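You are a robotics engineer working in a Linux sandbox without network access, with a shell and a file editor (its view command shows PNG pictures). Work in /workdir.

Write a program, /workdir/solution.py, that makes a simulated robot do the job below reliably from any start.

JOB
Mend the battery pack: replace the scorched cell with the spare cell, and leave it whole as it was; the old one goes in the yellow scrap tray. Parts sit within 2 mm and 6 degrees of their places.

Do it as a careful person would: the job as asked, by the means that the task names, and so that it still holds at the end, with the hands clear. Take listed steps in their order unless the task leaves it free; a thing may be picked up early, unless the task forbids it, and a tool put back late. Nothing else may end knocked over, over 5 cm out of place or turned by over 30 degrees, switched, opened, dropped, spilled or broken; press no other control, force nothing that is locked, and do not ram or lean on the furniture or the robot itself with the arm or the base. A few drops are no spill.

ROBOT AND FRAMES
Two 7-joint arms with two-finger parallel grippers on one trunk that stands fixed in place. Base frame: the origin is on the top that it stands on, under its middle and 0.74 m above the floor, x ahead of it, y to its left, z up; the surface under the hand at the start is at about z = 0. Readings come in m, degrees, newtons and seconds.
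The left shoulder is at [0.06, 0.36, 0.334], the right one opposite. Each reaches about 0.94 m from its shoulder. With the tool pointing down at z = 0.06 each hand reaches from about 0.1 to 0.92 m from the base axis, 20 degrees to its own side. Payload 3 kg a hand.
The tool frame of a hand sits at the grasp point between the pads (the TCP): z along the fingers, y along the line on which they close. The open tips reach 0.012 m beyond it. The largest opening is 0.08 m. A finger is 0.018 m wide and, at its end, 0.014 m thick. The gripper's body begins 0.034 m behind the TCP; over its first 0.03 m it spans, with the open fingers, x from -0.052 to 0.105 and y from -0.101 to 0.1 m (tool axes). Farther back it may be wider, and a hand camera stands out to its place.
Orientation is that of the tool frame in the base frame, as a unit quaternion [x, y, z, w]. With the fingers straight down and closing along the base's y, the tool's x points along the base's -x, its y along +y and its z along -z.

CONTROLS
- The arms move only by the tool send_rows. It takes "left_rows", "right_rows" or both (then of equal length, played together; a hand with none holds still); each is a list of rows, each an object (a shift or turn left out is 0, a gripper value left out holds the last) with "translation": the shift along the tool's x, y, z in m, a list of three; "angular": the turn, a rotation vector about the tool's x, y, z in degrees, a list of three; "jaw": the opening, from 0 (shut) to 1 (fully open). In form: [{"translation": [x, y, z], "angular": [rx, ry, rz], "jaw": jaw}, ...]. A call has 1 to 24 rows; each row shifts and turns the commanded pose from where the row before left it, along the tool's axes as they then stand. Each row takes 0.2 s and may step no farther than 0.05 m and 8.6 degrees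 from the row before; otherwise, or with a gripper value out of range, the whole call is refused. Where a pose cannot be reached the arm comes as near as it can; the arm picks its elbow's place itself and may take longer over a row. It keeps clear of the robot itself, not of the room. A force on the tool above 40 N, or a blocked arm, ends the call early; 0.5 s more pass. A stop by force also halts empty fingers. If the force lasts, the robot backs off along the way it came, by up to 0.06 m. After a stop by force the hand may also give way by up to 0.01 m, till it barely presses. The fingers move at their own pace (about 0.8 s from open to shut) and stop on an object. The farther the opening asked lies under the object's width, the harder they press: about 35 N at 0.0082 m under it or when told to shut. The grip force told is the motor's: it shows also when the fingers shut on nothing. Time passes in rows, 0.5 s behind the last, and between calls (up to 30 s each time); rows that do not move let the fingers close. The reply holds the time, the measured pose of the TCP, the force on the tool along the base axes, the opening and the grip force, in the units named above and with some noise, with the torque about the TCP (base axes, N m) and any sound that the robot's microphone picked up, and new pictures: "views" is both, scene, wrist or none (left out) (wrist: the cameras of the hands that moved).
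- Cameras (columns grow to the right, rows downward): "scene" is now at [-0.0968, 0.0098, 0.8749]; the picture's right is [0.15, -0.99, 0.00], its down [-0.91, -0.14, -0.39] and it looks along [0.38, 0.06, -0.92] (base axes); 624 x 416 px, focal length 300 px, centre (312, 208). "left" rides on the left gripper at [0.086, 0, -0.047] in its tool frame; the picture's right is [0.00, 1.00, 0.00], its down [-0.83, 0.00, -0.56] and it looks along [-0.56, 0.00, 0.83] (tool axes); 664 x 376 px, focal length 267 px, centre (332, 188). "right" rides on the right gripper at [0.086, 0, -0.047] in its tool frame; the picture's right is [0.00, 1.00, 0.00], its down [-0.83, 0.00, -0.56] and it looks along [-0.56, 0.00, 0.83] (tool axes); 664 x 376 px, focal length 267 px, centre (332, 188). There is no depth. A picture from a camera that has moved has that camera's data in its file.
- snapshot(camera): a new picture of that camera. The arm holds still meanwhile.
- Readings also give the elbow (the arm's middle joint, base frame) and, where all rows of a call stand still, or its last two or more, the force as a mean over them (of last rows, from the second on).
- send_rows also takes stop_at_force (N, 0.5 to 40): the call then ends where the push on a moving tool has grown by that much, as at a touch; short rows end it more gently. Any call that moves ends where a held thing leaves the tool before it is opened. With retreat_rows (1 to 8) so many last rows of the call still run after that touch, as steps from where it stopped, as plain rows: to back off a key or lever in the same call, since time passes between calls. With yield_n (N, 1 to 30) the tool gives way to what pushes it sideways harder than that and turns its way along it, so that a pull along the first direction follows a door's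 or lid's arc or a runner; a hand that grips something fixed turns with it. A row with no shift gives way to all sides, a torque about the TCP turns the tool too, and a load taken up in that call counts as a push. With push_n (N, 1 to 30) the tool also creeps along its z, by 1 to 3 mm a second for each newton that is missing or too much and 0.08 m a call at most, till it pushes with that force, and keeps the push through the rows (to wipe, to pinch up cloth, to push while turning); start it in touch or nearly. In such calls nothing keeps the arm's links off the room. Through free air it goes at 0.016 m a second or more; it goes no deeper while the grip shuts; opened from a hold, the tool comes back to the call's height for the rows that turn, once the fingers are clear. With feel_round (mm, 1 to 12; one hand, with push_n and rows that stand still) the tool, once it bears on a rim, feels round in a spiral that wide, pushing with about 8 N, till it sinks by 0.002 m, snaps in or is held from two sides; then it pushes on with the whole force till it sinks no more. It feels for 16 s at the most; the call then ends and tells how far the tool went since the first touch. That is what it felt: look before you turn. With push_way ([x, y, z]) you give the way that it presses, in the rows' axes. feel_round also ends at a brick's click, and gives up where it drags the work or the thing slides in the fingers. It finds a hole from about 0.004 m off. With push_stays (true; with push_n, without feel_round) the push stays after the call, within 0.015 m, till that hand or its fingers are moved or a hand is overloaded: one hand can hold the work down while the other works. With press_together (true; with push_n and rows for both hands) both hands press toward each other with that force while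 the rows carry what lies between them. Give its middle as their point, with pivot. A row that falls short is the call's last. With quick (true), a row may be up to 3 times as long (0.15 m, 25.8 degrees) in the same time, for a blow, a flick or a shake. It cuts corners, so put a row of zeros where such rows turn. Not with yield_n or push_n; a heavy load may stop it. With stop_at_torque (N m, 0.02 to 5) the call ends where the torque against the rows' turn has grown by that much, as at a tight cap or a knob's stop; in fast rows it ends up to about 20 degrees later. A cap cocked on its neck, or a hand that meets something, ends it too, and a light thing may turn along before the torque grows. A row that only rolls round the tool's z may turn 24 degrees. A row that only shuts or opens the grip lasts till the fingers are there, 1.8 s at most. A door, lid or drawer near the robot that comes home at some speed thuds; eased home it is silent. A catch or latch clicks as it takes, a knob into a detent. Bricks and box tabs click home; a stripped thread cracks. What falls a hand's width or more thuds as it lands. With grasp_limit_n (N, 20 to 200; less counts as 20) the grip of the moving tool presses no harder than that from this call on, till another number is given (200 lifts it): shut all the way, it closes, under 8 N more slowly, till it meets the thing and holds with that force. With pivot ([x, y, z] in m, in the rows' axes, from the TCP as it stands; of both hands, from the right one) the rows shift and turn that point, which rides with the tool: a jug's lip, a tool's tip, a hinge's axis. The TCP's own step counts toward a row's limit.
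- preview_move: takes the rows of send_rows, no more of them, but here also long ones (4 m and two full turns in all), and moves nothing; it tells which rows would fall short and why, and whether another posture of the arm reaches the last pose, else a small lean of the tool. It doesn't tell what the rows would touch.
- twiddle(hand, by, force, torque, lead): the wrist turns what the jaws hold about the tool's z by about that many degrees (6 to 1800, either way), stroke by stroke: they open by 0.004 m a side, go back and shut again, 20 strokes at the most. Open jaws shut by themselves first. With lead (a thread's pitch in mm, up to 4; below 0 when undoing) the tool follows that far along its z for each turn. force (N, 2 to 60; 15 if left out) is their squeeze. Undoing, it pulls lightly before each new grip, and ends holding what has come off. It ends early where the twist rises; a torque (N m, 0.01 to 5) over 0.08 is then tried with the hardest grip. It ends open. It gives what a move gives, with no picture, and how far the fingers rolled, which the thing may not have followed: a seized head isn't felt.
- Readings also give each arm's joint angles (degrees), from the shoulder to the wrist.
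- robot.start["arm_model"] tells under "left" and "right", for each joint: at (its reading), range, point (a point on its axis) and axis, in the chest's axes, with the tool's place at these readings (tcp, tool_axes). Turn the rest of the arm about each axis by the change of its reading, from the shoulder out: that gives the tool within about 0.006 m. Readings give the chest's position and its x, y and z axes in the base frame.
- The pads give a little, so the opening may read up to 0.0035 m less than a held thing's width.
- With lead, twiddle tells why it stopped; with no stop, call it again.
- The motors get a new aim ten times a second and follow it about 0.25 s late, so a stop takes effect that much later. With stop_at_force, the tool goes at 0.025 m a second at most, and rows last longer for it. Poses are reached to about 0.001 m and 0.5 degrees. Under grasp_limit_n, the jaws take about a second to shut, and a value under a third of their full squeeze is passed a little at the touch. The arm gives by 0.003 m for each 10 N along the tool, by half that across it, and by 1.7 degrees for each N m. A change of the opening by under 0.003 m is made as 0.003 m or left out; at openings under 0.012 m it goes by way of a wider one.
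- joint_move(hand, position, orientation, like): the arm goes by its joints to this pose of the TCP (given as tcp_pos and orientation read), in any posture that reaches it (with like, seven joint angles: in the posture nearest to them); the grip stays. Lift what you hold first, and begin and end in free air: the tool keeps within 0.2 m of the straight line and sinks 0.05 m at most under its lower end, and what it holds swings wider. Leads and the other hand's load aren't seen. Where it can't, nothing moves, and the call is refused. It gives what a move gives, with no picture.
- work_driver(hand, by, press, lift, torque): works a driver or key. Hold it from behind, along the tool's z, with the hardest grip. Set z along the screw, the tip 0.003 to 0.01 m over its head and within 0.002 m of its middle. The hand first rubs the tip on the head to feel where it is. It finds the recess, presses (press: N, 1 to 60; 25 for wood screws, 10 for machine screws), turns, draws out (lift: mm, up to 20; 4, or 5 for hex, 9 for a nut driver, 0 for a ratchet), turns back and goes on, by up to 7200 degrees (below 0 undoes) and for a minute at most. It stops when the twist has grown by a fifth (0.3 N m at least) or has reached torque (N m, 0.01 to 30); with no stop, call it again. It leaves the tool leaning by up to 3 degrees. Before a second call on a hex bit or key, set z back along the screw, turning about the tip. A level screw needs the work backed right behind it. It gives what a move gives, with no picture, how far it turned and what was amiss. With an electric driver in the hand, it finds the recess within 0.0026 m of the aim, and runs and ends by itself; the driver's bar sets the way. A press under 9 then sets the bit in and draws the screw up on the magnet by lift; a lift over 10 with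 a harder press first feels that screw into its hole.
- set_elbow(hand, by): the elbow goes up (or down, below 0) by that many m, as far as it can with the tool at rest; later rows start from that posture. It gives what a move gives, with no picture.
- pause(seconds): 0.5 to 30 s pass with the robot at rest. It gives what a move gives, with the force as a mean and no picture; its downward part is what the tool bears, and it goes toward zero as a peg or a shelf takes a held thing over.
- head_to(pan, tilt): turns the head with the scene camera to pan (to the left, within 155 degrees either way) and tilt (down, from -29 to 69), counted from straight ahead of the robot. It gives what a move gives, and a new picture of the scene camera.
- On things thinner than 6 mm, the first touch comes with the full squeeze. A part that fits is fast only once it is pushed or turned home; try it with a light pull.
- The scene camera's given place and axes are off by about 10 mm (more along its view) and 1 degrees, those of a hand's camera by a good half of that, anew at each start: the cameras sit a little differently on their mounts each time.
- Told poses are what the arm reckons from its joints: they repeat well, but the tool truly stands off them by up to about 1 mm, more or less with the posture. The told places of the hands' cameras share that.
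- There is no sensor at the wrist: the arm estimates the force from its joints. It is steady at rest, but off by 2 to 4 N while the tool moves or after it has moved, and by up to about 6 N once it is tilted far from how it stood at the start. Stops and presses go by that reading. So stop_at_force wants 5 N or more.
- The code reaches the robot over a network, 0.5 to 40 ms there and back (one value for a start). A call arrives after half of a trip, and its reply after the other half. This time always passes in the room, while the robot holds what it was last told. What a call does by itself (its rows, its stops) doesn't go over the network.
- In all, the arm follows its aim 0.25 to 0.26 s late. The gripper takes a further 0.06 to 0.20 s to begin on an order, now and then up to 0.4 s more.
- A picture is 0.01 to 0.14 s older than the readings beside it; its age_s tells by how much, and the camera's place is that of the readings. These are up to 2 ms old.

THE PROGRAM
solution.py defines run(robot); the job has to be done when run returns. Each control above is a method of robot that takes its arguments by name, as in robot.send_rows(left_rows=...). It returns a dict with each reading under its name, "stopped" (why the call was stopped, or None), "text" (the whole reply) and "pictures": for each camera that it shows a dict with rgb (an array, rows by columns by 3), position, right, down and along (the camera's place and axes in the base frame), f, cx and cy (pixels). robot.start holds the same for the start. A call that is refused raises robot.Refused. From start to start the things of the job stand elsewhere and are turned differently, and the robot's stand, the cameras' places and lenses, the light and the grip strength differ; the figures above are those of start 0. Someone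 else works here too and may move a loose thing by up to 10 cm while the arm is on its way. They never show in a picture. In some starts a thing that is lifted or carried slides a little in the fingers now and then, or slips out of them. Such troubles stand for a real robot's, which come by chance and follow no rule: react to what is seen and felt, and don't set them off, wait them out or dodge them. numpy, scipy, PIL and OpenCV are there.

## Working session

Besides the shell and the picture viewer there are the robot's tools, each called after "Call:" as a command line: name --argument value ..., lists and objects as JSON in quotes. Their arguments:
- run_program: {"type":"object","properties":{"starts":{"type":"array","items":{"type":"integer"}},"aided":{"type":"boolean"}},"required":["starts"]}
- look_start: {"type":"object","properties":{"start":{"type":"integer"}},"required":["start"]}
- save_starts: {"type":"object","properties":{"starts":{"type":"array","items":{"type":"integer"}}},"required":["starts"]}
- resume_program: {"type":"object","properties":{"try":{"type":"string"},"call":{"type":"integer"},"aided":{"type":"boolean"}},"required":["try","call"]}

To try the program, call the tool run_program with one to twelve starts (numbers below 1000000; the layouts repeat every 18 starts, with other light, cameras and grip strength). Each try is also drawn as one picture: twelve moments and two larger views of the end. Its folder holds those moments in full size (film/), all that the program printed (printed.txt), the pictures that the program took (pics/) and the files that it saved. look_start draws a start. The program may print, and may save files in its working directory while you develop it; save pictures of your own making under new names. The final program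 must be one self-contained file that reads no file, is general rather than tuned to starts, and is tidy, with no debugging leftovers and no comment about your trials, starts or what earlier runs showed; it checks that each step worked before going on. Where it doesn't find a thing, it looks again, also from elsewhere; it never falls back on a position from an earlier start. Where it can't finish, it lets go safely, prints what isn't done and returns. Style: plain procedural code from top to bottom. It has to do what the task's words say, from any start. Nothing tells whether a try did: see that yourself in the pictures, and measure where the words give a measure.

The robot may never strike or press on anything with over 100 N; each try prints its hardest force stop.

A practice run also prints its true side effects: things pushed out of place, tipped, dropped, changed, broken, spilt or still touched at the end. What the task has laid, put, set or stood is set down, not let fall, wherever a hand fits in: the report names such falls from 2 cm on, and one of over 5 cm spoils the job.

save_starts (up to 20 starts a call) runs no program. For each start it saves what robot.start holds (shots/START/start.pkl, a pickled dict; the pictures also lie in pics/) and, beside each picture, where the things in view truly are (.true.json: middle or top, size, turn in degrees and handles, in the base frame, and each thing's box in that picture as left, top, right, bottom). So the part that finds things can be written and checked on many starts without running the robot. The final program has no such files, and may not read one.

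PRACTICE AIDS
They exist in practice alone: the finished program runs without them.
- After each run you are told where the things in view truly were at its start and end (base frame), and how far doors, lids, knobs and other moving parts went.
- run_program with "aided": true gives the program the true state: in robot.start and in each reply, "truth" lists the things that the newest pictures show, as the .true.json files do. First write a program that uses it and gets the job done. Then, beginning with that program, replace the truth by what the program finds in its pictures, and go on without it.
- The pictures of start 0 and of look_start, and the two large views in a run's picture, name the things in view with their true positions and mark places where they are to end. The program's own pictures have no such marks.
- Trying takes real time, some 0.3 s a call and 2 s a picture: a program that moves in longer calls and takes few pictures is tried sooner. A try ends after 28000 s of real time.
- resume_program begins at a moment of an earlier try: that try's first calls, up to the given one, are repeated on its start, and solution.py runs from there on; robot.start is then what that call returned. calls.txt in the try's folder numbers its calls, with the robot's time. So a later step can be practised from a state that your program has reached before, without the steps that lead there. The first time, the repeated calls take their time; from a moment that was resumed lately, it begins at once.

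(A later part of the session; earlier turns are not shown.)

Call:
run_program --starts '[81,82,83,85,86,87,93,95]' --aided true

```text
start 81: the program ran to its end; ended at 326 s after 208 calls; force stops 0; side effects: none; picture: runs/031_start81/film.png
truly, at the start (base frame, m): battery pack shell middle [0.343, 0.071, 0.016], turned -102.0 degrees; spare cell middle [0.195, -0.075, 0.009], turned 122.0 degrees; pack cover middle [0.343, 0.071, 0.02], turned -102.0 degrees; scrap top [0.287, 0.31, 0.004], turned -87.0 degrees; leaflet middle [0.522, 0.1, 0.133], turned -94.0 degrees; yellow scrap tray middle [0.287, 0.31, 0.013], turned -87.0 degrees; spare cell rest middle [0.278, -0.165, 0.003], turned -90.0 degrees
truly, at the end (base frame, m): battery pack shell middle [0.308, 0.077, 0.016], turned -102.0 degrees; pack cover middle [0.308, 0.077, 0.02], turned -102.0 degrees; scorched cell middle [0.287, 0.292, 0.013], turned -88.0 degrees; scrap top [0.287, 0.31, 0.004], turned -87.0 degrees
124 cover unseen | 130 cover unseen | 214 spare could not be lifted (stopped in row 8 (lef | 322 The pack is mended.

start 82: the program ran to its end; ended at 357 s after 219 calls; force stops 0; side effects: none; picture: runs/031_start82/film.png
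truly, at the start (base frame, m): battery pack shell middle [0.144, 0.029, 0.016], turned -108.0 degrees; spare cell middle [0.301, 0.091, 0.009], turned -134.0 degrees; pack cover middle [0.144, 0.029, 0.02], turned -108.0 degrees; scrap top [0.311, -0.064, 0.004], turned -77.0 degrees; leaflet middle [0.518, 0.101, 0.133], turned -90.0 degrees; spare cell rest middle [0.278, -0.215, 0.003], turned -90.0 degrees; yellow scrap tray middle [0.311, -0.064, 0.013], turned -77.0 degrees
truly, at the end (base frame, m): battery pack shell middle [0.145, 0.031, 0.016], turned -108.0 degrees; lithium cell middle [0.167, 0.099, 0.012], turned -108.0 degrees; spare cell middle [0.145, 0.031, 0.012], turned -108.0 degrees; lithium cell middle [0.121, -0.037, 0.012], turned -108.0 degrees; protection board middle [0.144, 0.03, 0.025], turned -109.0 degrees; pack cover middle [0.145, 0.031, 0.02], turned -108.0 degrees; scorched cell middle [0.305, -0.061, 0.013], turned -79.0 degrees; scrap top [0.311, -0.064, 0.004], turned -77.0 degrees
243 board could not be lifted (stopped in row 9 (rig | 352 The pack is mended.

start 83: the program ran to its end; ended at 402 s after 267 calls; force stops 0; side effects: none; picture: runs/031_start83/film.png
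truly, at the start (base frame, m): battery pack shell middle [0.171, 0.087, 0.016], turned -115.0 degrees; spare cell middle [0.291, -0.034, 0.009], turned 119.0 degrees; pack cover middle [0.171, 0.087, 0.02], turned -115.0 degrees; scrap top [0.316, 0.196, 0.004], turned -95.0 degrees; leaflet middle [0.602, 0.145, 0.133], turned -85.0 degrees
truly, at the end (base frame, m): battery pack shell middle [0.171, 0.074, 0.016], turned -115.0 degrees; lithium cell middle [0.14, 0.009, 0.012], turned -115.0 degrees; protection board middle [0.171, 0.075, 0.025], turned -115.0 degrees; pack cover middle [0.171, 0.074, 0.02], turned -115.0 degrees; scorched cell middle [0.32, 0.196, 0.013], turned -95.0 degrees; scrap top [0.316, 0.196, 0.004], turned -95.0 degrees
78 right arm did not get through (stopped (right ha | 283 cover slid | 288 right arm did not get through (stopped (right ha | 303 cover is not where it was. | 329 cover unseen | 331 cover unseen | 398 The pack is mended.

start 85: the program ran to its end; ended at 341 s after 236 calls; force stops 0; side effects: none; picture: runs/031_start85/film.png
truly, at the start (base frame, m): battery pack shell middle [0.201, 0.1, 0.016], turned -102.0 degrees; spare cell middle [0.181, -0.101, 0.009], turned 155.0 degrees; pack cover middle [0.201, 0.1, 0.02], turned -102.0 degrees; scrap top [0.382, 0.089, 0.004], turned 146.0 degrees; leaflet middle [0.616, 0.066, 0.133], turned -92.0 degrees
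truly, at the end (base frame, m): battery pack shell middle [0.232, 0.1, 0.016], turned -101.0 degrees; lithium cell middle [0.246, 0.17, 0.012], turned -101.0 degrees; spare cell middle [0.232, 0.099, 0.012], turned -101.0 degrees; lithium cell middle [0.218, 0.029, 0.012], turned -101.0 degrees; protection board middle [0.137, 0.207, 0.004], turned -99.0 degrees; pack cover middle [0.349, -0.059, 0.012], turned -56.0 degrees; scorched cell middle [0.384, 0.094, 0.013], turned -35.0 degrees; scrap top [0.382, 0.089, 0.004], turned 146.0 degrees
no hand can take board to a free place. | 282 no hand can take board to a free place. | 287 no hand can take board to a free place. | 292 no hand can take board to a free place. | 297 no hand can take board to a free place. | 302 no hand can take board to a free place. | 307 no hand can take board to a free place. | 312 no hand can take board to a free place. | 318 no hand can take board to a free place. | 323 no hand can take board to a free place. | 328 no hand can take board to a free place. | 333 no hand can take board to a free place. | 333 put board back; snap cover on; put pack back in

start 86: the program ran to its end; ended at 284 s after 190 calls; force stops 0; side effects: none; picture: runs/031_start86/film.png
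truly, at the start (base frame, m): battery pack shell middle [0.177, 0.094, 0.016], turned -94.0 degrees; spare cell middle [0.312, 0.16, 0.009], turned 164.0 degrees; pack cover middle [0.177, 0.094, 0.02], turned -94.0 degrees; scrap top [0.231, 0.347, 0.004], turned -85.0 degrees; leaflet middle [0.522, 0.143, 0.133], turned -74.0 degrees; yellow scrap tray middle [0.231, 0.347, 0.013], turned -85.0 degrees
truly, at the end (base frame, m): battery pack shell middle [0.211, 0.079, 0.016], turned -94.0 degrees; lithium cell middle [0.206, 0.007, 0.012], turned -94.0 degrees; protection board middle [0.211, 0.079, 0.025], turned -94.0 degrees; pack cover middle [0.211, 0.079, 0.02], turned -94.0 degrees; scorched cell middle [0.238, 0.331, 0.013], turned 11.0 degrees; scrap top [0.231, 0.347, 0.004], turned -85.0 degrees
278 The pack is mended.

start 87: the program ran to its end; ended at 298 s after 199 calls; force stops 0; side effects: none; picture: runs/031_start87/film.png
truly, at the start (base frame, m): battery pack shell middle [0.339, -0.033, 0.016], turned -101.0 degrees; spare cell middle [0.228, -0.008, 0.009], turned 113.0 degrees; pack cover middle [0.339, -0.033, 0.02], turned -101.0 degrees; scrap top [0.193, 0.176, 0.004], turned -85.0 degrees; leaflet middle [0.514, -0.013, 0.133], turned -90.0 degrees; yellow scrap tray middle [0.193, 0.176, 0.013], turned -85.0 degrees; spare cell rest middle [0.228, -0.115, 0.003], turned -90.0 degrees
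truly, at the end (base frame, m): battery pack shell middle [0.31, -0.036, 0.016], turned -82.0 degrees; lithium cell middle [0.3, 0.036, 0.012], turned -82.0 degrees; spare cell middle [0.309, -0.036, 0.012], turned -82.0 degrees; lithium cell middle [0.32, -0.107, 0.012], turned -82.0 degrees; protection board middle [0.31, -0.036, 0.025], turned -82.0 degrees; pack cover middle [0.31, -0.036, 0.02], turned -82.0 degrees; scorched cell middle [0.191, 0.175, 0.013], turned -85.0 degrees; scrap top [0.193, 0.176, 0.004], turned -85.0 degrees
294 The pack is mended.

start 93: the program ran to its end; ended at 562 s after 378 calls; force stops 0; side effects: pk rest was pushed out of place; picture: runs/031_start93/film.png
truly, at the start (base frame, m): battery pack shell middle [0.18, 0.144, 0.016], turned -82.0 degrees; spare cell middle [0.197, -0.076, 0.009], turned 177.0 degrees; pack cover middle [0.18, 0.144, 0.02], turned -82.0 degrees; scrap top [0.346, 0.118, 0.004], turned -163.0 degrees; leaflet middle [0.586, 0.096, 0.133], turned -104.0 degrees; yellow scrap tray middle [0.346, 0.118, 0.013], turned -163.0 degrees; spare cell rest middle [0.278, -0.115, 0.003], turned -90.0 degrees
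truly, at the end (base frame, m): battery pack shell middle [0.287, 0.29, 0.016], turned -62.0 degrees; spare cell middle [0.047, -0.08, 0.009], turned -164.0 degrees; pack cover middle [0.287, 0.29, 0.02], turned -62.0 degrees; scrap top [0.116, -0.051, 0.004], turned 107.0 degrees
79 pack slid | 93 pack unseen | 102 pack unseen | 102 pack met something on way down. | 108 pack unseen | 143 not found: spare. | 172 not found: spare. | 202 not found: spare. | 231 not found: spare. | 261 not found: spare. | 291 not found: spare. | 322 not found: spare. | 350 not found: spare. | 379 not found: spare. | 409 not found: spare. | 437 not found: spare. | 467 not found: spare. | 497 not found: spare. | 526 not found: spare. | 556 not found: spare. | 556 take cover off; take board off; put scorched cel

start 95: the program ran to its end; ended at 486 s after 320 calls; force stops 0; side effects: none; picture: runs/031_start95/film.png
truly, at the start (base frame, m): battery pack shell middle [0.197, 0.001, 0.016], turned -111.0 degrees; spare cell middle [0.163, -0.201, 0.009], turned -158.0 degrees; pack cover middle [0.197, 0.001, 0.02], turned -111.0 degrees; scrap top [0.313, 0.262, 0.004], turned -92.0 degrees; leaflet middle [0.587, -0.042, 0.133], turned -78.0 degrees; yellow scrap tray middle [0.313, 0.262, 0.013], turned -92.0 degrees
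truly, at the end (base frame, m): battery pack shell middle [0.223, 0.001, 0.016], turned -109.0 degrees; lithium cell middle [0.247, 0.069, 0.012], turned -109.0 degrees; spare cell middle [0.223, 0.002, 0.012], turned -109.0 degrees; lithium cell middle [0.2, -0.067, 0.012], turned -109.0 degrees; protection board middle [0.223, 0.001, 0.025], turned -109.0 degrees; pack cover middle [0.223, 0.001, 0.02], turned -109.0 degrees; scorched cell middle [0.315, 0.265, 0.013], turned -92.0 degrees; scrap top [0.313, 0.262, 0.004], turned -92.0 degrees
51 left camera's views of pack do not agree. | 82 left camera's views of pack do not agree. | 257 spare is not where it was. | 336 cover slid | 342 left arm did not get through (stopped in row 4 ( | 366 right hand met something over cover. | 389 right hand met something over cover. | 411 left hand met something over cover. | 480 The pack is mended.
```

```bash
cd /workdir/runs; grep -n "" 031_start93/log.txt | sed -n 1,90p | cut -c1-260
```

```text
1:[  10.2] find_leaflet #0 -> True (0.4950 0.1125 0.0000 -101.8)
2:[  10.2] see #0 right survey : pack s0.67 r0.99 (0.1783 0.1377 0.0000 -81.3)  err [6.0 -2.6 -0.5 | 0.0 0.0 0.7] tilt 0  
3:[  10.2] see #0 right survey : spare s0.74 r1.00 (0.1974 -0.0821 0.0000 177.4)  err [-0.8 6.0 0.0 | 0.0 0.0 0.4] tilt 0  
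4:[  10.2] see #0 right survey : tray s0.55 (0.3475 0.1150 0.0000 -164.6)  err [-0.6 3.3 -0.5 | 0.0 0.0 -1.6] tilt 0  
5:[  10.2] survey -> <> 
6:[  31.3] calibrate right -> None [3.5 -1.5 4.6 | 0.1 0.2 0.7] err [-0.3 -0.8 -0.5 | 0.0 0.0 0.2] tilt 0
7:[  53.3] calibrate left -> None [1.8 -2.1 -7.8 | 0.0 -0.1 0.2] err [-0.3 -0.6 -0.5 | 0.0 0.0 0.2] tilt 0
8:[  59.8] find_leaflet #11 -> True (0.4925 0.1175 0.0000 -102.5)
9:[  59.8] see #11 right survey : pack s0.67 r0.99 (0.1791 0.1443 0.0000 -81.8)  err [-0.4 -0.9 -0.5 | 0.0 0.0 0.2] tilt 0  
10:[  59.8] see #11 right survey : spare s0.74 r1.00 (0.1957 -0.0754 0.0000 177.3)  err [1.3 -0.5 0.0 | 0.0 0.0 0.3] tilt 0  
11:[  59.8] see #11 right survey : tray s0.58 (0.3450 0.1175 0.0000 -164.6)  err [1.1 0.2 -0.5 | 0.0 0.0 -1.6] tilt 0  
12:[  59.8] survey -> <> 
13:[  59.8] pick right pack (0.0400 0.0000 0.0240 0.0)
14:[  70.4] see #12 right hover : pack s0.52 r0.99 (0.1794 0.1440 0.0000 -81.9) d [0.3 0.3 0.0 | 0.0 0.0 -0.0] err [-0.1 -0.6 -0.5 | 0.0 0.0 0.1] tilt 0  
15:[  72.1] see #13 right take_hold : pack s0.37 r0.98 (0.1794 0.1437 0.0000 -81.9) d [0.3 -0.1 0.0 | 0.0 0.0 0.0] err [0.2 -0.7 -0.5 | 0.0 0.0 0.1] tilt 0  
16:[  76.0] feel right (0.1850 0.1041 0.0240 -81.9) 8.0000 0.0030 -> 0.0000 [-0.4  0.7  0.1]
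17:[  77.6] take_hold right pack (0.0400 0.0000 0.0240 0.0) -> None 0.0337 32.3 N at (0.1851 0.1043 0.0233 -81.7)
18:[  79.9] held #14 right lift : pack r0.00 r0.55 r0.55 r0.32 r0.36 r0.55 r0.55 r0.55 r0.31 r0.33 d [-37.5 -0.8 0.2 | 0.2 0.2 -0.1] err [-37.1 -0.6 0.3 | 0.2 0.3 -0.1] tilt 0 SLID 
19:[  79.9] set_down right pack (0.2100 0.0800 0.0000 -61.8)
20:[  93.3] held #15 right carry_and_look : pack r0.12 r0.16 r0.13 r0.09 r0.14 r0.23 r0.19 r0.13 r0.17 r0.10 d [0.0 0.0 0.0 | 0.0 0.0 0.0] err [-36.0 0.2 -8.4 | 0.1 -0.1 -1.0] tilt 11  UNSEEN
21:[  99.1]    >> send_rows stopped in row 11 (right hand): touch
22:[ 100.3]    >> send_rows stopped in row 3 (right hand): touch
23:[ 100.3] feel right (0.2475 0.0124 0.0233 -61.6) -> 0.0117 [ 0.   0.2 -2.3]
24:[ 102.0] held #16 right lift : pack r0.15 r0.26 r0.24 r0.13 r0.17 r0.42 r0.15 r0.17 r0.26 r0.14 d [0.0 0.0 0.0 | 0.0 0.0 0.0] err [-36.3 -1.4 -5.3 | -0.2 0.2 0.2] tilt 8  UNSEEN
25:[ 102.0] PRINT While about to take the cover off: the pack met something on the way down.
26:[ 102.0] recover
27:[ 105.1] put_aside right
28:[ 105.1] set_down right pack (0.2700 0.3200 0.0000 -61.9)
29:[ 108.2] held #17 right carry_and_look : pack r0.16 r0.28 r0.22 r0.10 r0.13 r0.41 r0.15 r0.16 r0.24 r0.13 d [0.0 0.0 0.0 | 0.0 0.0 0.0] err [-36.2 -0.5 -4.7 | -0.1 0.3 0.1] tilt 8  UNSEEN
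30:[ 114.5]    >> send_rows stopped in row 14 (right hand): touch
31:[ 116.0] feel right (0.3075 0.2524 0.0233 -61.6) -> 0.0000 [-2.2  4.9  0.7]
32:[ 122.7] find_leaflet #18 -> True (0.4925 0.1175 0.0000 -102.5)
33:[ 122.7] see #18 right survey : pack s0.68 r1.00 (0.2867 0.2900 0.0000 -61.7)  err [-0.2 -0.3 -0.5 | 0.0 0.0 0.3] tilt 0  
34:[ 122.7] see #18 right survey : spare s0.28 r0.00 (0.3475 0.1800 0.0000 29.7)  err [-360.5 -167.1 0.0 | -0.0 -0.0 -166.3] tilt 79  NOT FOUND
35:[ 122.7] see #18 right survey : tray s0.42 (0.1175 -0.0500 0.0000 107.6)  err [0.5 -1.7 -0.5 | 0.0 0.0 0.6] tilt 0  
36:[ 129.7] find_leaflet #19 -> True (0.4925 0.1200 0.0000 -102.5)
37:[ 129.7] see #19 left survey : spare s0.29 r0.00 (0.3475 0.1800 0.0000 34.3)  err [-360.5 -167.1 0.0 | -0.0 -0.0 -161.7] tilt 79  NOT FOUND
38:[ 132.4] find_leaflet #20 -> True (0.4925 0.1200 0.0000 -104.1)
39:[ 132.4] see #20 left survey : spare s0.29 r0.00 (0.1150 -0.2325 0.0000 154.3)  err [-23.3 165.3 0.0 | 0.0 0.0 -41.7] tilt 79  NOT FOUND
40:[ 137.7] find_leaflet #21 -> True (0.4925 0.1200 0.0000 -103.3)
41:[ 137.7] see #21 right survey : spare s0.29 r0.00 (0.5625 -0.4700 0.0000 -118.0)  err [-388.0 517.0 0.0 | 0.0 0.0 46.0] tilt 79  NOT FOUND
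42:[ 137.7] survey -> <spare> 
43:[ 143.9] find_astray #22 spare False s0.13 r0.00 r0.08 s0.16 r0.10 r0.06 s0.24 r0.12 r0.04 s-0.33 r0.08 r0.05 s0.25 r0.08 r0.00 (0.1278 -0.1400 0.0242 -134.0) err [-61.1 79.9 24.2 | -0.5 2.9 30.0] tilt 79
44:[ 143.9] PRINT While about to take the cover off: not found: spare.
45:[ 143.9] recover
46:[ 152.6] find_leaflet #23 -> True (0.4900 0.1125 0.0000 -102.5)
47:[ 152.6] see #23 right survey : pack s0.68 r1.00 (0.2865 0.2901 0.0000 -61.7)  err [-0.3 -0.4 -0.5 | 0.0 0.0 0.3] tilt 0  
48:[ 152.6] see #23 right survey : spare s0.29 r0.00 (0.1600 -0.4700 0.0000 154.3)  err [-1.1 406.0 0.0 | 0.0 0.0 -41.7] tilt 79  NOT FOUND
49:[ 152.6] see #23 right survey : tray s0.41 (0.1175 -0.0500 0.0000 107.6)  err [0.5 -1.7 -0.5 | 0.0 0.0 0.6] tilt 0  
50:[ 158.8] find_leaflet #24 -> True (0.4925 0.1200 0.0000 -102.5)
51:[ 158.8] see #24 left survey : spare s0.29 r0.00 (0.3475 0.1800 0.0000 34.3)  err [-360.5 -167.1 0.0 | -0.0 -0.0 -161.7] tilt 79  NOT FOUND
52:[ 161.6] find_leaflet #25 -> True (0.4925 0.1200 0.0000 -104.1)
53:[ 161.6] see #25 left survey : spare s0.30 r0.00 (0.5925 -0.4700 0.0000 154.3)  err [-416.9 525.3 0.0 | 0.0 0.0 -41.7] tilt 79  NOT FOUND
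54:[ 166.1] find_leaflet #26 -> True (0.4925 0.1200 0.0000 -103.3)
55:[ 166.1] see #26 right survey : spare s0.29 r0.00 (0.5575 -0.4700 0.0000 -113.4)  err [-383.2 515.6 0.0 | 0.0 0.0 50.6] tilt 79  NOT FOUND
56:[ 166.1] survey -> <spare> 
57:[ 172.4] find_astray #27 spare False s0.13 r0.00 r0.08 s0.16 r0.06 r0.06 s0.23 r0.11 r0.04 s-0.34 r0.09 r0.07 s0.25 r0.07 r0.00 (0.1280 -0.1400 0.0243 -133.6) err [-61.3 80.0 24.3 | -0.7 3.9 30.4] tilt 79
58:[ 172.4] PRINT While about to take the cover off: not found: spare.
59:[ 172.4] recover
60:[ 181.2] find_leaflet #28 -> True (0.4925 0.1175 0.0000 -102.5)
61:[ 181.2] see #28 right survey : pack s0.68 r1.00 (0.2866 0.2898 0.0000 -61.7)  err [-0.0 -0.4 -0.5 | 0.0 0.0 0.3] tilt 0  
62:[ 181.2] see #28 right survey : spare s0.28 r0.00 (0.1625 -0.4700 0.0000 154.3)  err [-3.5 406.7 0.0 | 0.0 0.0 -41.7] tilt 79  NOT FOUND
63:[ 181.2] see #28 right survey : tray s0.42 (0.1150 -0.0500 0.0000 107.6)  err [1.2 0.7 -0.5 | 0.0 0.0 0.6] tilt 0  
64:[ 188.4] find_leaflet #29 -> True (0.4925 0.1200 0.0000 -102.5)
65:[ 188.4] see #29 left survey : spare s0.29 r0.00 (0.3475 0.1800 0.0000 34.3)  err [-360.5 -167.1 0.0 | -0.0 -0.0 -161.7] tilt 79  NOT FOUND
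66:[ 191.2] find_leaflet #30 -> True (0.4925 0.1200 0.0000 -104.1)
67:[ 191.2] see #30 left survey : spare s0.30 r0.00 (0.5875 -0.4700 0.0000 154.3)  err [-412.1 523.9 0.0 | 0.0 0.0 -41.7] tilt 79  NOT FOUND
68:[ 196.0] find_leaflet #31 -> True (0.4925 0.1175 0.0000 -103.3)
69:[ 196.0] see #31 right survey : spare s0.29 r0.00 (0.5600 -0.4625 0.0000 -127.3)  err [-387.7 509.1 0.0 | 0.0 0.0 36.7] tilt 79  NOT FOUND
70:[ 196.0] survey -> <spare> 
71:[ 202.1] find_astray #32 spare False s0.13 r0.00 r0.08 s0.16 r0.07 r0.08 s0.23 r0.10 r0.04 s-0.33 r0.09 r0.00 s0.25 r0.07 r0.00 (0.1085 -0.1598 0.0234 -135.2) err [-37.1 93.7 23.4 | -0.0 0.4 28.8] tilt 79
72:[ 202.1] PRINT While about to take the cover off: not found: spare.
73:[ 202.1] recover
74:[ 210.7] find_leaflet #33 -> True (0.4925 0.1175 0.0000 -102.5)
75:[ 210.7] see #33 right survey : pack s0.66 r1.00 (0.2868 0.2898 0.0000 -61.7)  err [0.1 -0.3 -0.5 | 0.0 0.0 0.3] tilt 0  
76:[ 210.7] see #33 right survey : spare s0.28 r0.00 (0.3475 0.1800 0.0000 29.7)  err [-360.5 -167.1 0.0 | -0.0 -0.0 -166.3] tilt 79  NOT FOUND
77:[ 210.7] see #33 right survey : tray s0.41 (0.1175 -0.0500 0.0000 107.6)  err [0.5 -1.7 -0.5 | 0.0 0.0 0.6] tilt 0  
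78:[ 217.0] find_leaflet #34 -> True (0.4925 0.1200 0.0000 -102.5)
79:[ 217.0] see #34 left survey : spare s0.29 r0.00 (0.3475 0.1800 0.0000 34.3)  err [-360.5 -167.1 0.0 | -0.0 -0.0 -161.7] tilt 79  NOT FOUND
80:[ 219.8] find_leaflet #35 -> True (0.4925 0.1200 0.0000 -104.1)
81:[ 219.8] see #35 left survey : spare s0.29 r0.00 (0.5825 -0.4700 0.0000 154.3)  err [-407.3 522.5 0.0 | 0.0 0.0 -41.7] tilt 79  NOT FOUND
82:[ 225.0] find_leaflet #36 -> True (0.4925 0.1200 0.0000 -103.3)
83:[ 225.0] see #36 right survey : spare s0.29 r0.00 (0.5650 -0.4625 0.0000 -127.3)  err [-392.5 510.5 0.0 | 0.0 0.0 36.7] tilt 79  NOT FOUND
84:[ 225.0] survey -> <spare> 
85:[ 231.2] find_astray #37 spare False s0.13 r0.00 r0.07 s0.15 r0.07 r0.06 s0.21 r0.20 r0.07 s-0.34 r0.08 r0.06 s0.25 r0.07 r0.00 (0.1036 -0.1588 0.0252 -134.6) err [-32.7 91.3 25.2 | 0.3 0.4 29.4] tilt 79
86:[ 231.2] PRINT While about to take the cover off: not found: spare.
87:[ 231.2] recover
88:[ 240.1] find_leaflet #38 -> True (0.4925 0.1175 0.0000 -102.5)
89:[ 240.1] see #38 right survey : pack s0.67 r1.00 (0.2866 0.2899 0.0000 -61.7)  err [-0.1 -0.4 -0.5 | 0.0 0.0 0.3] tilt 0  
90:[ 240.1] see #38 right survey : spare s0.28 r0.00 (0.1675 -0.4700 0.0000 154.3)  err [-8.3 408.1 0.0 | 0.0 0.0 -41.7] tilt 79  NOT FOUND
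```

View /workdir/runs/031_start93/film.png

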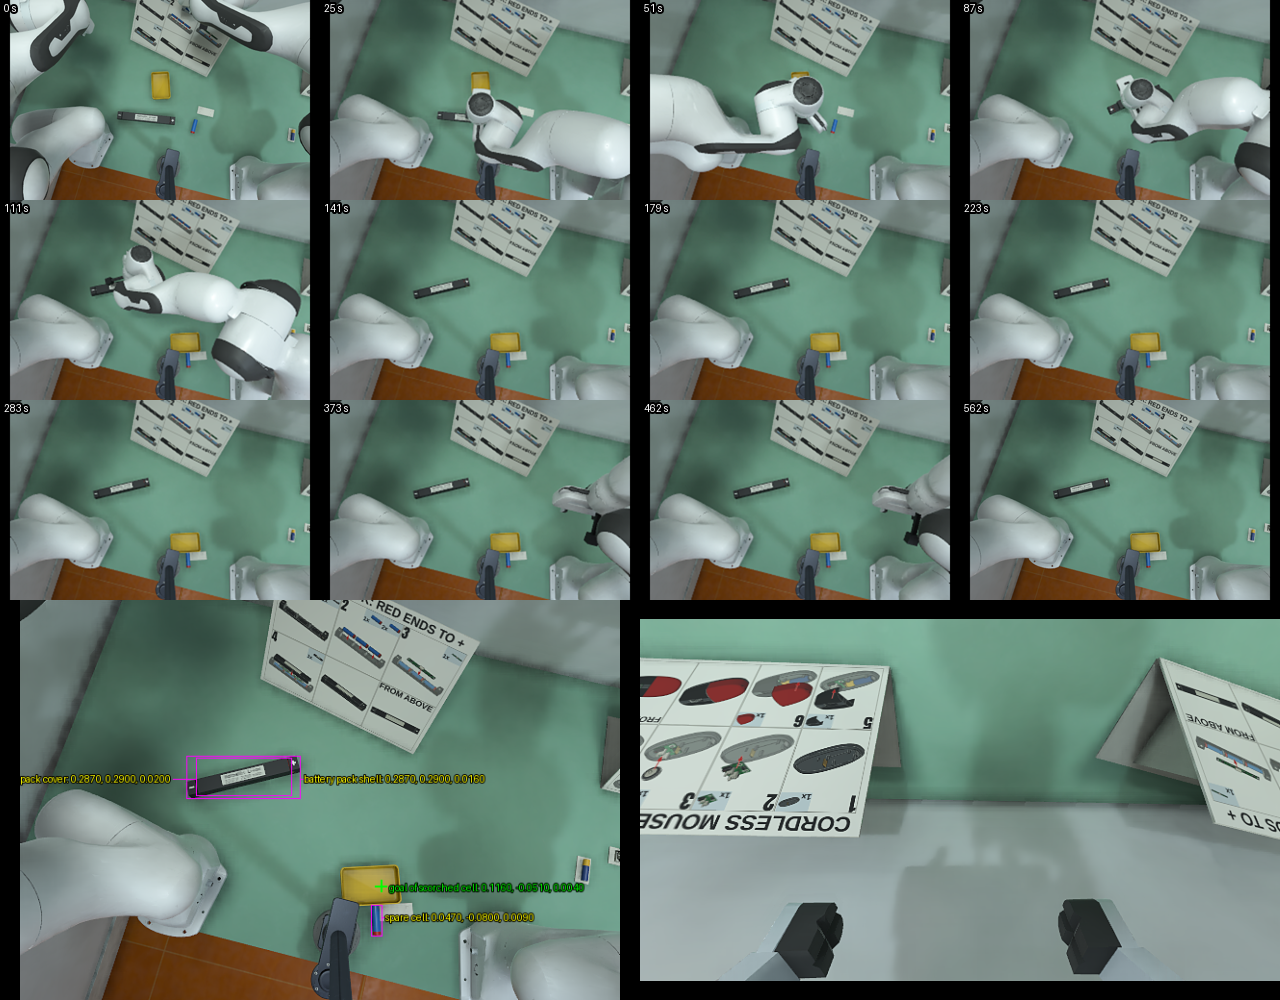

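```bash
cd /workdir/runs; for s in 81 82; do echo "=== $s"; grep -n -B7 -A9 -E "UNSEEN|could not" 031_start$s/log.txt | cut -c1-250; done
```

```text
=== 81
24-[  98.9] feel right (0.2860 -0.0390 0.0220 78.5) 8.0000 0.0030 -> 0.0000 [-0.3 -0.6  0.8]
25-[ 100.0] take_hold right pack (0.1214 0.0000 0.0220 -180.0) -> None 0.0336 35.5 N at (0.2862 -0.0392 0.0215 78.5)
26-[ 105.2] see #18 left hover : pack s0.41 r0.96 (0.3107 0.0802 0.0000 -101.6) d [-0.3 0.4 0.0 | 0.0 0.0 -0.1] err [-0.1 -0.3 -0.5 | 0.0 0.0 0.4] tilt 0  
27-[ 106.5] see #19 left take_hold : pack s0.37 r0.96 (0.3105 0.0800 0.0000 -101.7) d [0.2 -0.1 0.0 | 0.0 0.0 -0.1] err [0.1 -0.5 -0.5 | 0.0 0.0 0.3] tilt 0  
28-[ 110.2] feel left (0.3061 0.0584 0.0250 -101.7) 8.0000 0.0030 -> 0.0000 [1.4 0.1 0.2]
29-[ 111.8] take_hold left pack (0.0220 0.0000 0.0250 0.0) 0.0650 False -> None 0.0336 35.7 N at (0.3064 0.0581 0.0250 -101.8)
30-[ 114.8]    >> send_rows heard: pop
31:[ 124.5] held #20 left lift : cover r0.00 r0.00 r0.21 r0.22 r0.16 r0.00 r0.00 r0.14 r0.19 r0.21 d [0.0 0.0 0.0 | 0.0 0.0 0.0] err [-0.1 -0.6 -0.2 | 0.0 0.0 0.3] tilt 0  UNSEEN
32-[ 124.5] put_aside left
33-[ 124.5] set_down left cover (0.3500 -0.2600 0.0000 -101.7)
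34:[ 130.6] held #21 left carry_and_look : cover r0.00 r0.00 r0.23 r0.17 r0.18 r0.00 r0.00 r0.11 r0.21 r0.14 d [0.0 0.0 0.0 | 0.0 0.0 0.0] err [-0.3 0.3 -0.5 | 0.2 0.0 0.0] tilt 0  UNSEEN
35-[ 135.6] feel left (0.3459 -0.2819 0.0170 -101.9) -> 0.0000 [ 2.   0.4 -0.8]
36-[ 138.4] move_aside board
37-[ 138.4] pick right board (0.0000 0.0000 0.0132 0.0)
38-[ 150.3] see #22 right hover : pack s0.46 r0.97 (0.3094 0.0803 0.0000 -101.6) d [-0.1 -1.1 0.0 | 0.0 0.0 0.1] err [0.1 -1.6 -0.5 | 0.0 0.0 0.4] tilt 0  
39-[ 152.7] see #23 right take_hold : pack s0.40 r0.92 (0.3093 0.0802 0.0000 -101.5) d [0.1 -0.1 0.0 | 0.0 0.0 0.1] err [0.1 -1.7 -0.5 | 0.0 0.0 0.5] tilt 0  
40-[ 156.5] feel right (0.3093 0.0802 0.0342 -101.5) 8.0000 0.0030 -> 0.0000 [ 0.7 -2.1 -0.4]
41-[ 157.6] take_hold right board (0.0000 0.0000 0.0132 0.0) -> None 0.015 36.2 N at (0.3092 0.0798 0.0346 -101.4)
42-[ 158.9] set_down right board (0.2500 0.1200 0.0000 -101.7)
43-[ 160.4] held #24 right carry_and_look : board r0.56 r0.86 d [0.0 -1.8 0.7 | 0.1 -0.1 -0.0] err [-0.4 -0.9 -0.4 | 0.1 -0.1 0.6] tilt 2  
--
57-[ 192.1] lies_in_tray #30 scorched True s0.60 r0.52 r0.45 (0.2856 0.2925 0.0040 -87.8) err [-0.6 -1.3 0.0 | -0.0 -0.0 0.2] tilt 11
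58-[ 192.1] pick left spare (0.0000 0.0000 0.0155 0.0)
59-[ 204.9] see #31 left hover : spare s0.62 r0.92 r0.92 (0.1935 -0.0744 0.0000 121.9) d [-1.0 1.3 0.0 | 0.0 0.0 -0.0] err [1.3 0.9 0.0 | 0.0 0.0 -0.1] tilt 0  
60-[ 206.5] see #32 left take_hold : spare s0.58 r0.90 (0.1945 -0.0744 0.0000 122.0) d [-0.5 -0.9 0.0 | 0.0 0.0 0.1] err [0.8 0.1 0.0 | 0.0 0.0 -0.0] tilt 0  
61-[ 210.7] feel left (0.1945 -0.0744 0.0155 122.0) 8.0000 0.0030 -> 0.0000 [0.4 0.3 0.6]
62-[ 211.9] take_hold left spare (0.0000 0.0000 0.0155 0.0) -> None 0.017 36.0 N at (0.1945 -0.0740 0.0154 121.9)
63-[ 214.3]    >> send_rows stopped in row 8 (left hand): the held thing left the tool
64:[ 214.3] PRINT While about to put the spare cell in: the spare could not be lifted (stopped in row 8 (left hand): the held thing left the tool; the commanded pose is now the measured one).
65-[ 214.3] recover
66-[ 225.7] find_leaflet #33 -> True (0.4275 0.1100 0.0000 -93.9)
67-[ 225.7] see #33 right survey : pack s0.62 r0.93 (0.3080 0.0821 0.0000 -101.6)  err [-1.8 -1.4 -0.5 | 0.0 0.0 0.4] tilt 0  
68-[ 225.7] see #33 right survey : cover s0.67 r0.94 (0.3498 -0.2584 0.0000 -101.9)  err [-2.5 -0.7 -0.5 | 0.0 0.0 0.1] tilt 0  
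69-[ 225.7] see #33 right survey : board s0.70 r0.94 (0.2508 0.1211 0.0000 -101.4)  err [-2.0 -0.6 -0.5 | 0.0 0.0 -0.4] tilt 0  
70-[ 225.7] see #33 right survey : spare s0.71 r0.86 (0.1953 -0.0704 0.0000 118.8)  err [1.8 -0.2 0.0 | 0.0 0.0 -0.2] tilt 2  
71-[ 225.7] see #33 right survey : tray s0.71 (0.2850 0.3125 0.0000 -90.0)    
72-[ 225.7] survey -> <> 
73-[ 225.7] pick right spare (0.0000 0.0000 0.0155 0.0)
=== 82
68-[ 222.5] sits_right #34 spare True s0.53 r0.87 r0.71 (0.1896 0.0613 0.0030 -88.6) err [-1.3 -0.4 -0.0 | 0.0 0.0 0.4] tilt 11
69-[ 222.5] pick right board (0.0000 0.0000 0.0132 0.0)
70-[ 234.1] see #35 right hover : board s0.55 r0.93 (0.2703 0.2201 0.0000 -88.7) d [-0.4 -0.2 0.0 | 0.0 0.0 -0.2] err [-1.1 0.3 -0.5 | 0.0 0.0 0.3] tilt 0  
71-[ 235.7] see #36 right take_hold : board s0.52 r0.97 (0.2704 0.2205 0.0000 -88.5) d [-0.5 0.2 0.0 | 0.0 0.0 0.1] err [-1.5 0.5 -0.5 | 0.0 0.0 0.5] tilt 0  
72-[ 240.1] feel right (0.2704 0.2205 0.0132 -88.5) 8.0000 0.0030 -> 0.0000 [ 2.1 -1.   0.5]
73-[ 241.0] take_hold right board (0.0000 0.0000 0.0132 0.0) -> None 0.0149 36.3 N at (0.2705 0.2204 0.0125 -88.4)
74-[ 243.2]    >> send_rows stopped in row 9 (right hand): the held thing left the tool
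75:[ 243.2] PRINT While about to put the board back: the board could not be lifted (stopped in row 9 (right hand): the held thing left the tool; the commanded pose is now the measured one).
76-[ 243.2] recover
77-[ 255.4] find_leaflet #37 -> True (0.4225 0.1050 0.0000 -90.8)
78-[ 255.4] see #37 right survey : pack s0.62 r0.92 (0.1897 0.0617 0.0000 -88.6)  err [-1.7 0.7 -0.5 | 0.0 0.0 0.4] tilt 0  
79-[ 255.4] see #37 right survey : cover s0.68 r0.93 (0.3700 -0.2778 0.0000 -88.7)  err [-2.2 0.1 -0.5 | 0.0 0.0 0.3] tilt 0  
80-[ 255.4] see #37 right survey : board s0.66 r0.87 (0.2709 0.2212 0.0000 -88.4)  err [-2.1 0.9 -0.5 | 0.0 0.0 -0.4] tilt 0  
81-[ 255.4] see #37 right survey : tray s0.53 (0.3100 -0.0625 0.0000 -79.0)  err [-1.7 -0.6 -0.5 | 0.0 0.0 -2.0] tilt 0  
82-[ 255.4] survey -> <> 
83-[ 255.4] pick right board (0.0000 0.0000 0.0132 -180.0)
84-[ 261.2] see #38 right hover : board s0.63 r0.98 (0.2702 0.2204 0.0000 -88.4) d [0.7 -0.7 0.0 | 0.0 0.0 -0.0] err [-1.4 0.3 -0.5 | 0.0 0.0 -0.4] tilt 0  
```

```bash
cd /workdir/runs; echo "=== 83"; awk -F'[][]' '($2>60 && $2<100)||($2>275 && $2<345)' 031_start83/log.txt | cut -c1-250
```

```text
=== 83
[  66.9] see #12 right hover : pack s0.55 r0.98 (0.1713 0.0864 0.0000 -115.3) d [-0.5 0.4 0.0 | 0.0 0.0 -0.0] err [0.4 0.6 -0.5 | 0.0 0.0 -0.3] tilt 0  
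[  68.7] see #13 right take_hold : pack s0.42 r0.99 (0.1713 0.0863 0.0000 -115.3) d [0.1 0.0 0.0 | 0.0 0.0 -0.0] err [0.5 0.6 -0.5 | 0.0 0.0 -0.3] tilt 0  
[  72.6] feel right (0.1713 0.0863 0.0225 -115.3) 8.0000 0.0030 -> 0.0000 [-0.1  1.8  2.7]
[  74.2] take_hold right pack (0.0000 0.0000 0.0225 0.0) -> None 0.0334 37.0 N at (0.1708 0.0860 0.0232 -115.2)
[  76.4] held #14 right lift : pack r0.68 d [0.0 0.4 -0.1 | -0.0 -0.0 -0.2] err [1.1 0.8 -0.1 | -0.0 -0.0 -0.5] tilt 0  
[  76.4] set_down right pack (0.2100 -0.0400 0.0000 -95.3)
[  78.5]    >> joint_move stopped (right hand): the held thing left the tool
[  78.5] PRINT While about to take the cover off: the right arm did not get through (stopped (right hand): the held thing left the tool; the commanded pose is now the measured one).
[  78.5] recover
[  89.4] find_leaflet #15 -> True (0.5050 0.1350 0.0000 -84.5)
[  89.4] see #15 right survey : pack s0.65 r0.99 (0.1998 -0.0151 0.0000 -98.4)  err [1.1 -0.0 -0.5 | 0.0 0.0 -0.4] tilt 0  
[  89.4] see #15 right survey : spare s0.71 r0.96 (0.2906 -0.0347 0.0000 118.4)  err [-0.4 0.7 0.0 | 0.0 0.0 -0.6] tilt 0  
[  89.4] see #15 right survey : tray s0.60 (0.3175 0.1950 0.0000 -94.4)  err [0.9 1.6 -0.5 | 0.0 0.0 0.6] tilt 0  
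[  89.4] survey -> <> 
[  89.4] pick left pack (0.0000 0.0000 0.0225 0.0)
[  97.6] see #16 left hover : pack s0.55 r0.95 r0.95 (0.1997 -0.0135 0.0000 -98.5) d [-1.5 -0.4 0.0 | 0.0 0.0 -0.1] err [-0.4 -0.4 -0.5 | 0.0 0.0 -0.5] tilt 0  
[  99.6] see #17 left take_hold : pack s0.47 r0.99 (0.1998 -0.0140 0.0000 -98.5) d [0.4 0.2 0.0 | 0.0 0.0 0.0] err [0.0 -0.2 -0.5 | 0.0 0.0 -0.5] tilt 0  
[ 275.8] see #44 right take_hold : cover s0.52 r0.95 (0.4307 -0.1601 0.0000 -98.5) d [0.3 0.2 0.0 | 0.0 0.0 0.1] err [1.0 0.8 -0.5 | 0.0 0.0 0.5] tilt 0  
[ 279.9] feel right (0.4307 -0.1601 0.0170 -98.5) 8.0000 0.0030 -> 0.0000 [1.5 1.1 0.9]
[ 281.6] take_hold right cover (0.0000 0.0000 0.0170 0.0) -> None 0.0334 36.6 N at (0.4305 -0.1605 0.0173 -98.5)
[ 283.9] held #45 right lift : cover r0.00 r0.00 r0.87 d [0.5 0.4 -16.1 | 0.0 -0.1 0.1] err [0.9 0.1 0.2 | 0.0 -0.1 0.5] tilt 1 SLID 
[ 285.6] held #46 right lift : cover r0.99 d [-0.1 0.2 -0.2 | 0.0 -0.0 -0.0] err [1.2 0.7 -0.0 | 0.0 -0.1 0.5] tilt 1  
[ 288.4]    >> joint_move stopped (right hand): the held thing left the tool
[ 288.4] PRINT While about to snap the cover on: the right arm did not get through (stopped (right hand): the held thing left the tool; the commanded pose is now the measured one).
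[ 288.4] recover
[ 294.5] find_leaflet #47 -> True (0.5050 0.1350 0.0000 -84.5)
[ 294.5] see #47 right survey : pack s0.36 r0.76 (0.3707 -0.0620 0.0000 -98.5)  err [1.9 1.0 -0.5 | 0.0 0.0 0.5] tilt 0  
[ 294.5] see #47 right survey : cover s0.46 r0.62 (0.4235 -0.1563 0.0000 -48.0)  err [1.9 3.1 -14.5 | 0.0 0.0 -2.0] tilt 9  
[ 294.5] see #47 right survey : tray s0.59 (0.3175 0.1950 0.0000 -94.4)  err [0.9 1.6 -0.5 | 0.0 0.0 0.6] tilt 0  
[ 294.5] survey -> <> 
[ 294.5] move_aside cover
[ 294.5] pick left cover (0.0000 0.0000 0.0170 0.0)
[ 303.1] see #48 left hover : cover s0.46 r0.40 r0.40 (0.4280 -0.1620 0.0017 -46.6) d [7.3 -0.6 1.7 | 0.0 -0.1 1.4] err [9.2 2.2 -12.8 | 0.0 -0.1 -0.6] tilt 9  NOT FOUND
[ 303.1] PRINT While about to snap the cover on: the cover is not where it was.
[ 303.1] recover
[ 312.1] find_leaflet #49 -> True (0.5050 0.1350 0.0000 -84.5)
[ 312.1] see #49 right survey : pack s0.35 r0.75 (0.3706 -0.0618 0.0000 -98.5)  err [1.7 0.9 -0.5 | 0.0 0.0 0.5] tilt 0  
[ 312.1] see #49 right survey : cover s0.46 r0.61 (0.4235 -0.1562 0.0000 -47.9)  err [1.9 3.0 -14.5 | 0.0 0.0 -1.9] tilt 9  
[ 312.1] see #49 right survey : tray s0.60 (0.3175 0.1950 0.0000 -94.4)  err [0.9 1.6 -0.5 | 0.0 0.0 0.6] tilt 0  
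[ 312.1] survey -> <> 
[ 312.1] move_aside cover
[ 312.1] pick right cover (0.0000 0.0000 0.0170 -180.0)
[ 319.9] see #50 right hover : cover s0.39 r0.51 r0.51 (0.4205 -0.1550 0.0000 -47.1) d [-2.9 -1.4 0.0 | 0.0 0.0 0.8] err [-1.1 1.8 -14.5 | 0.0 0.0 -1.1] tilt 9  
[ 321.5] see #51 right take_hold : cover s0.33 r0.45 r0.47 (0.4205 -0.1538 0.0000 -47.7) d [-0.9 0.9 0.0 | 0.0 0.0 -0.6] err [-2.0 2.6 -14.5 | 0.0 0.0 -1.7] tilt 9  
[ 325.8] feel right (0.4205 -0.1538 0.0170 132.3) 8.0000 0.0030 -> 0.0000 [0.1 0.6 2.3]
[ 327.2] take_hold right cover (0.0000 0.0000 0.0170 -180.0) -> None 0.0338 36.9 N at (0.4207 -0.1541 0.0166 132.4)
[ 329.5] held #52 right lift : cover r0.00 r0.16 r0.13 r0.12 r0.10 r0.17 r0.10 r0.14 r0.08 r0.17 d [0.0 0.0 0.0 | 0.0 0.0 0.0] err [-1.6 -0.7 -14.6 | 0.0 -0.1 -1.9] tilt 8  UNSEEN
[ 329.5] set_down right cover (0.4500 -0.1600 0.0000 -92.9)
[ 331.7] held #53 right carry_and_look : cover r0.00 r0.16 r0.14 r0.13 r0.09 r0.18 r0.07 r0.11 r0.07 r0.17 d [0.0 0.0 0.0 | 0.0 0.0 0.0] err [-1.9 -0.1 -14.9 | -0.2 0.1 -1.6] tilt 9  UNSEEN
[ 336.8] feel right (0.4499 -0.1604 0.0166 87.2) -> 0.0000 [-0.1  0.8  1.9]
[ 339.6] pick right cover (0.0000 0.0000 0.0170 -180.0)
[ 341.7] see #54 right hover : cover s0.59 r1.00 r1.00 (0.4514 -0.1604 0.0000 -91.4) d [0.3 1.5 0.0 | 0.0 0.0 1.6] err [1.3 0.4 -0.5 | 0.0 0.0 -0.4] tilt 0  
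[ 343.4] see #55 right take_hold : cover s0.57 r1.00 (0.4513 -0.1603 0.0000 -91.4) d [-0.0 -0.1 0.0 | 0.0 0.0 0.0] err [1.3 0.3 -0.5 | 0.0 0.0 -0.4] tilt 0  
```

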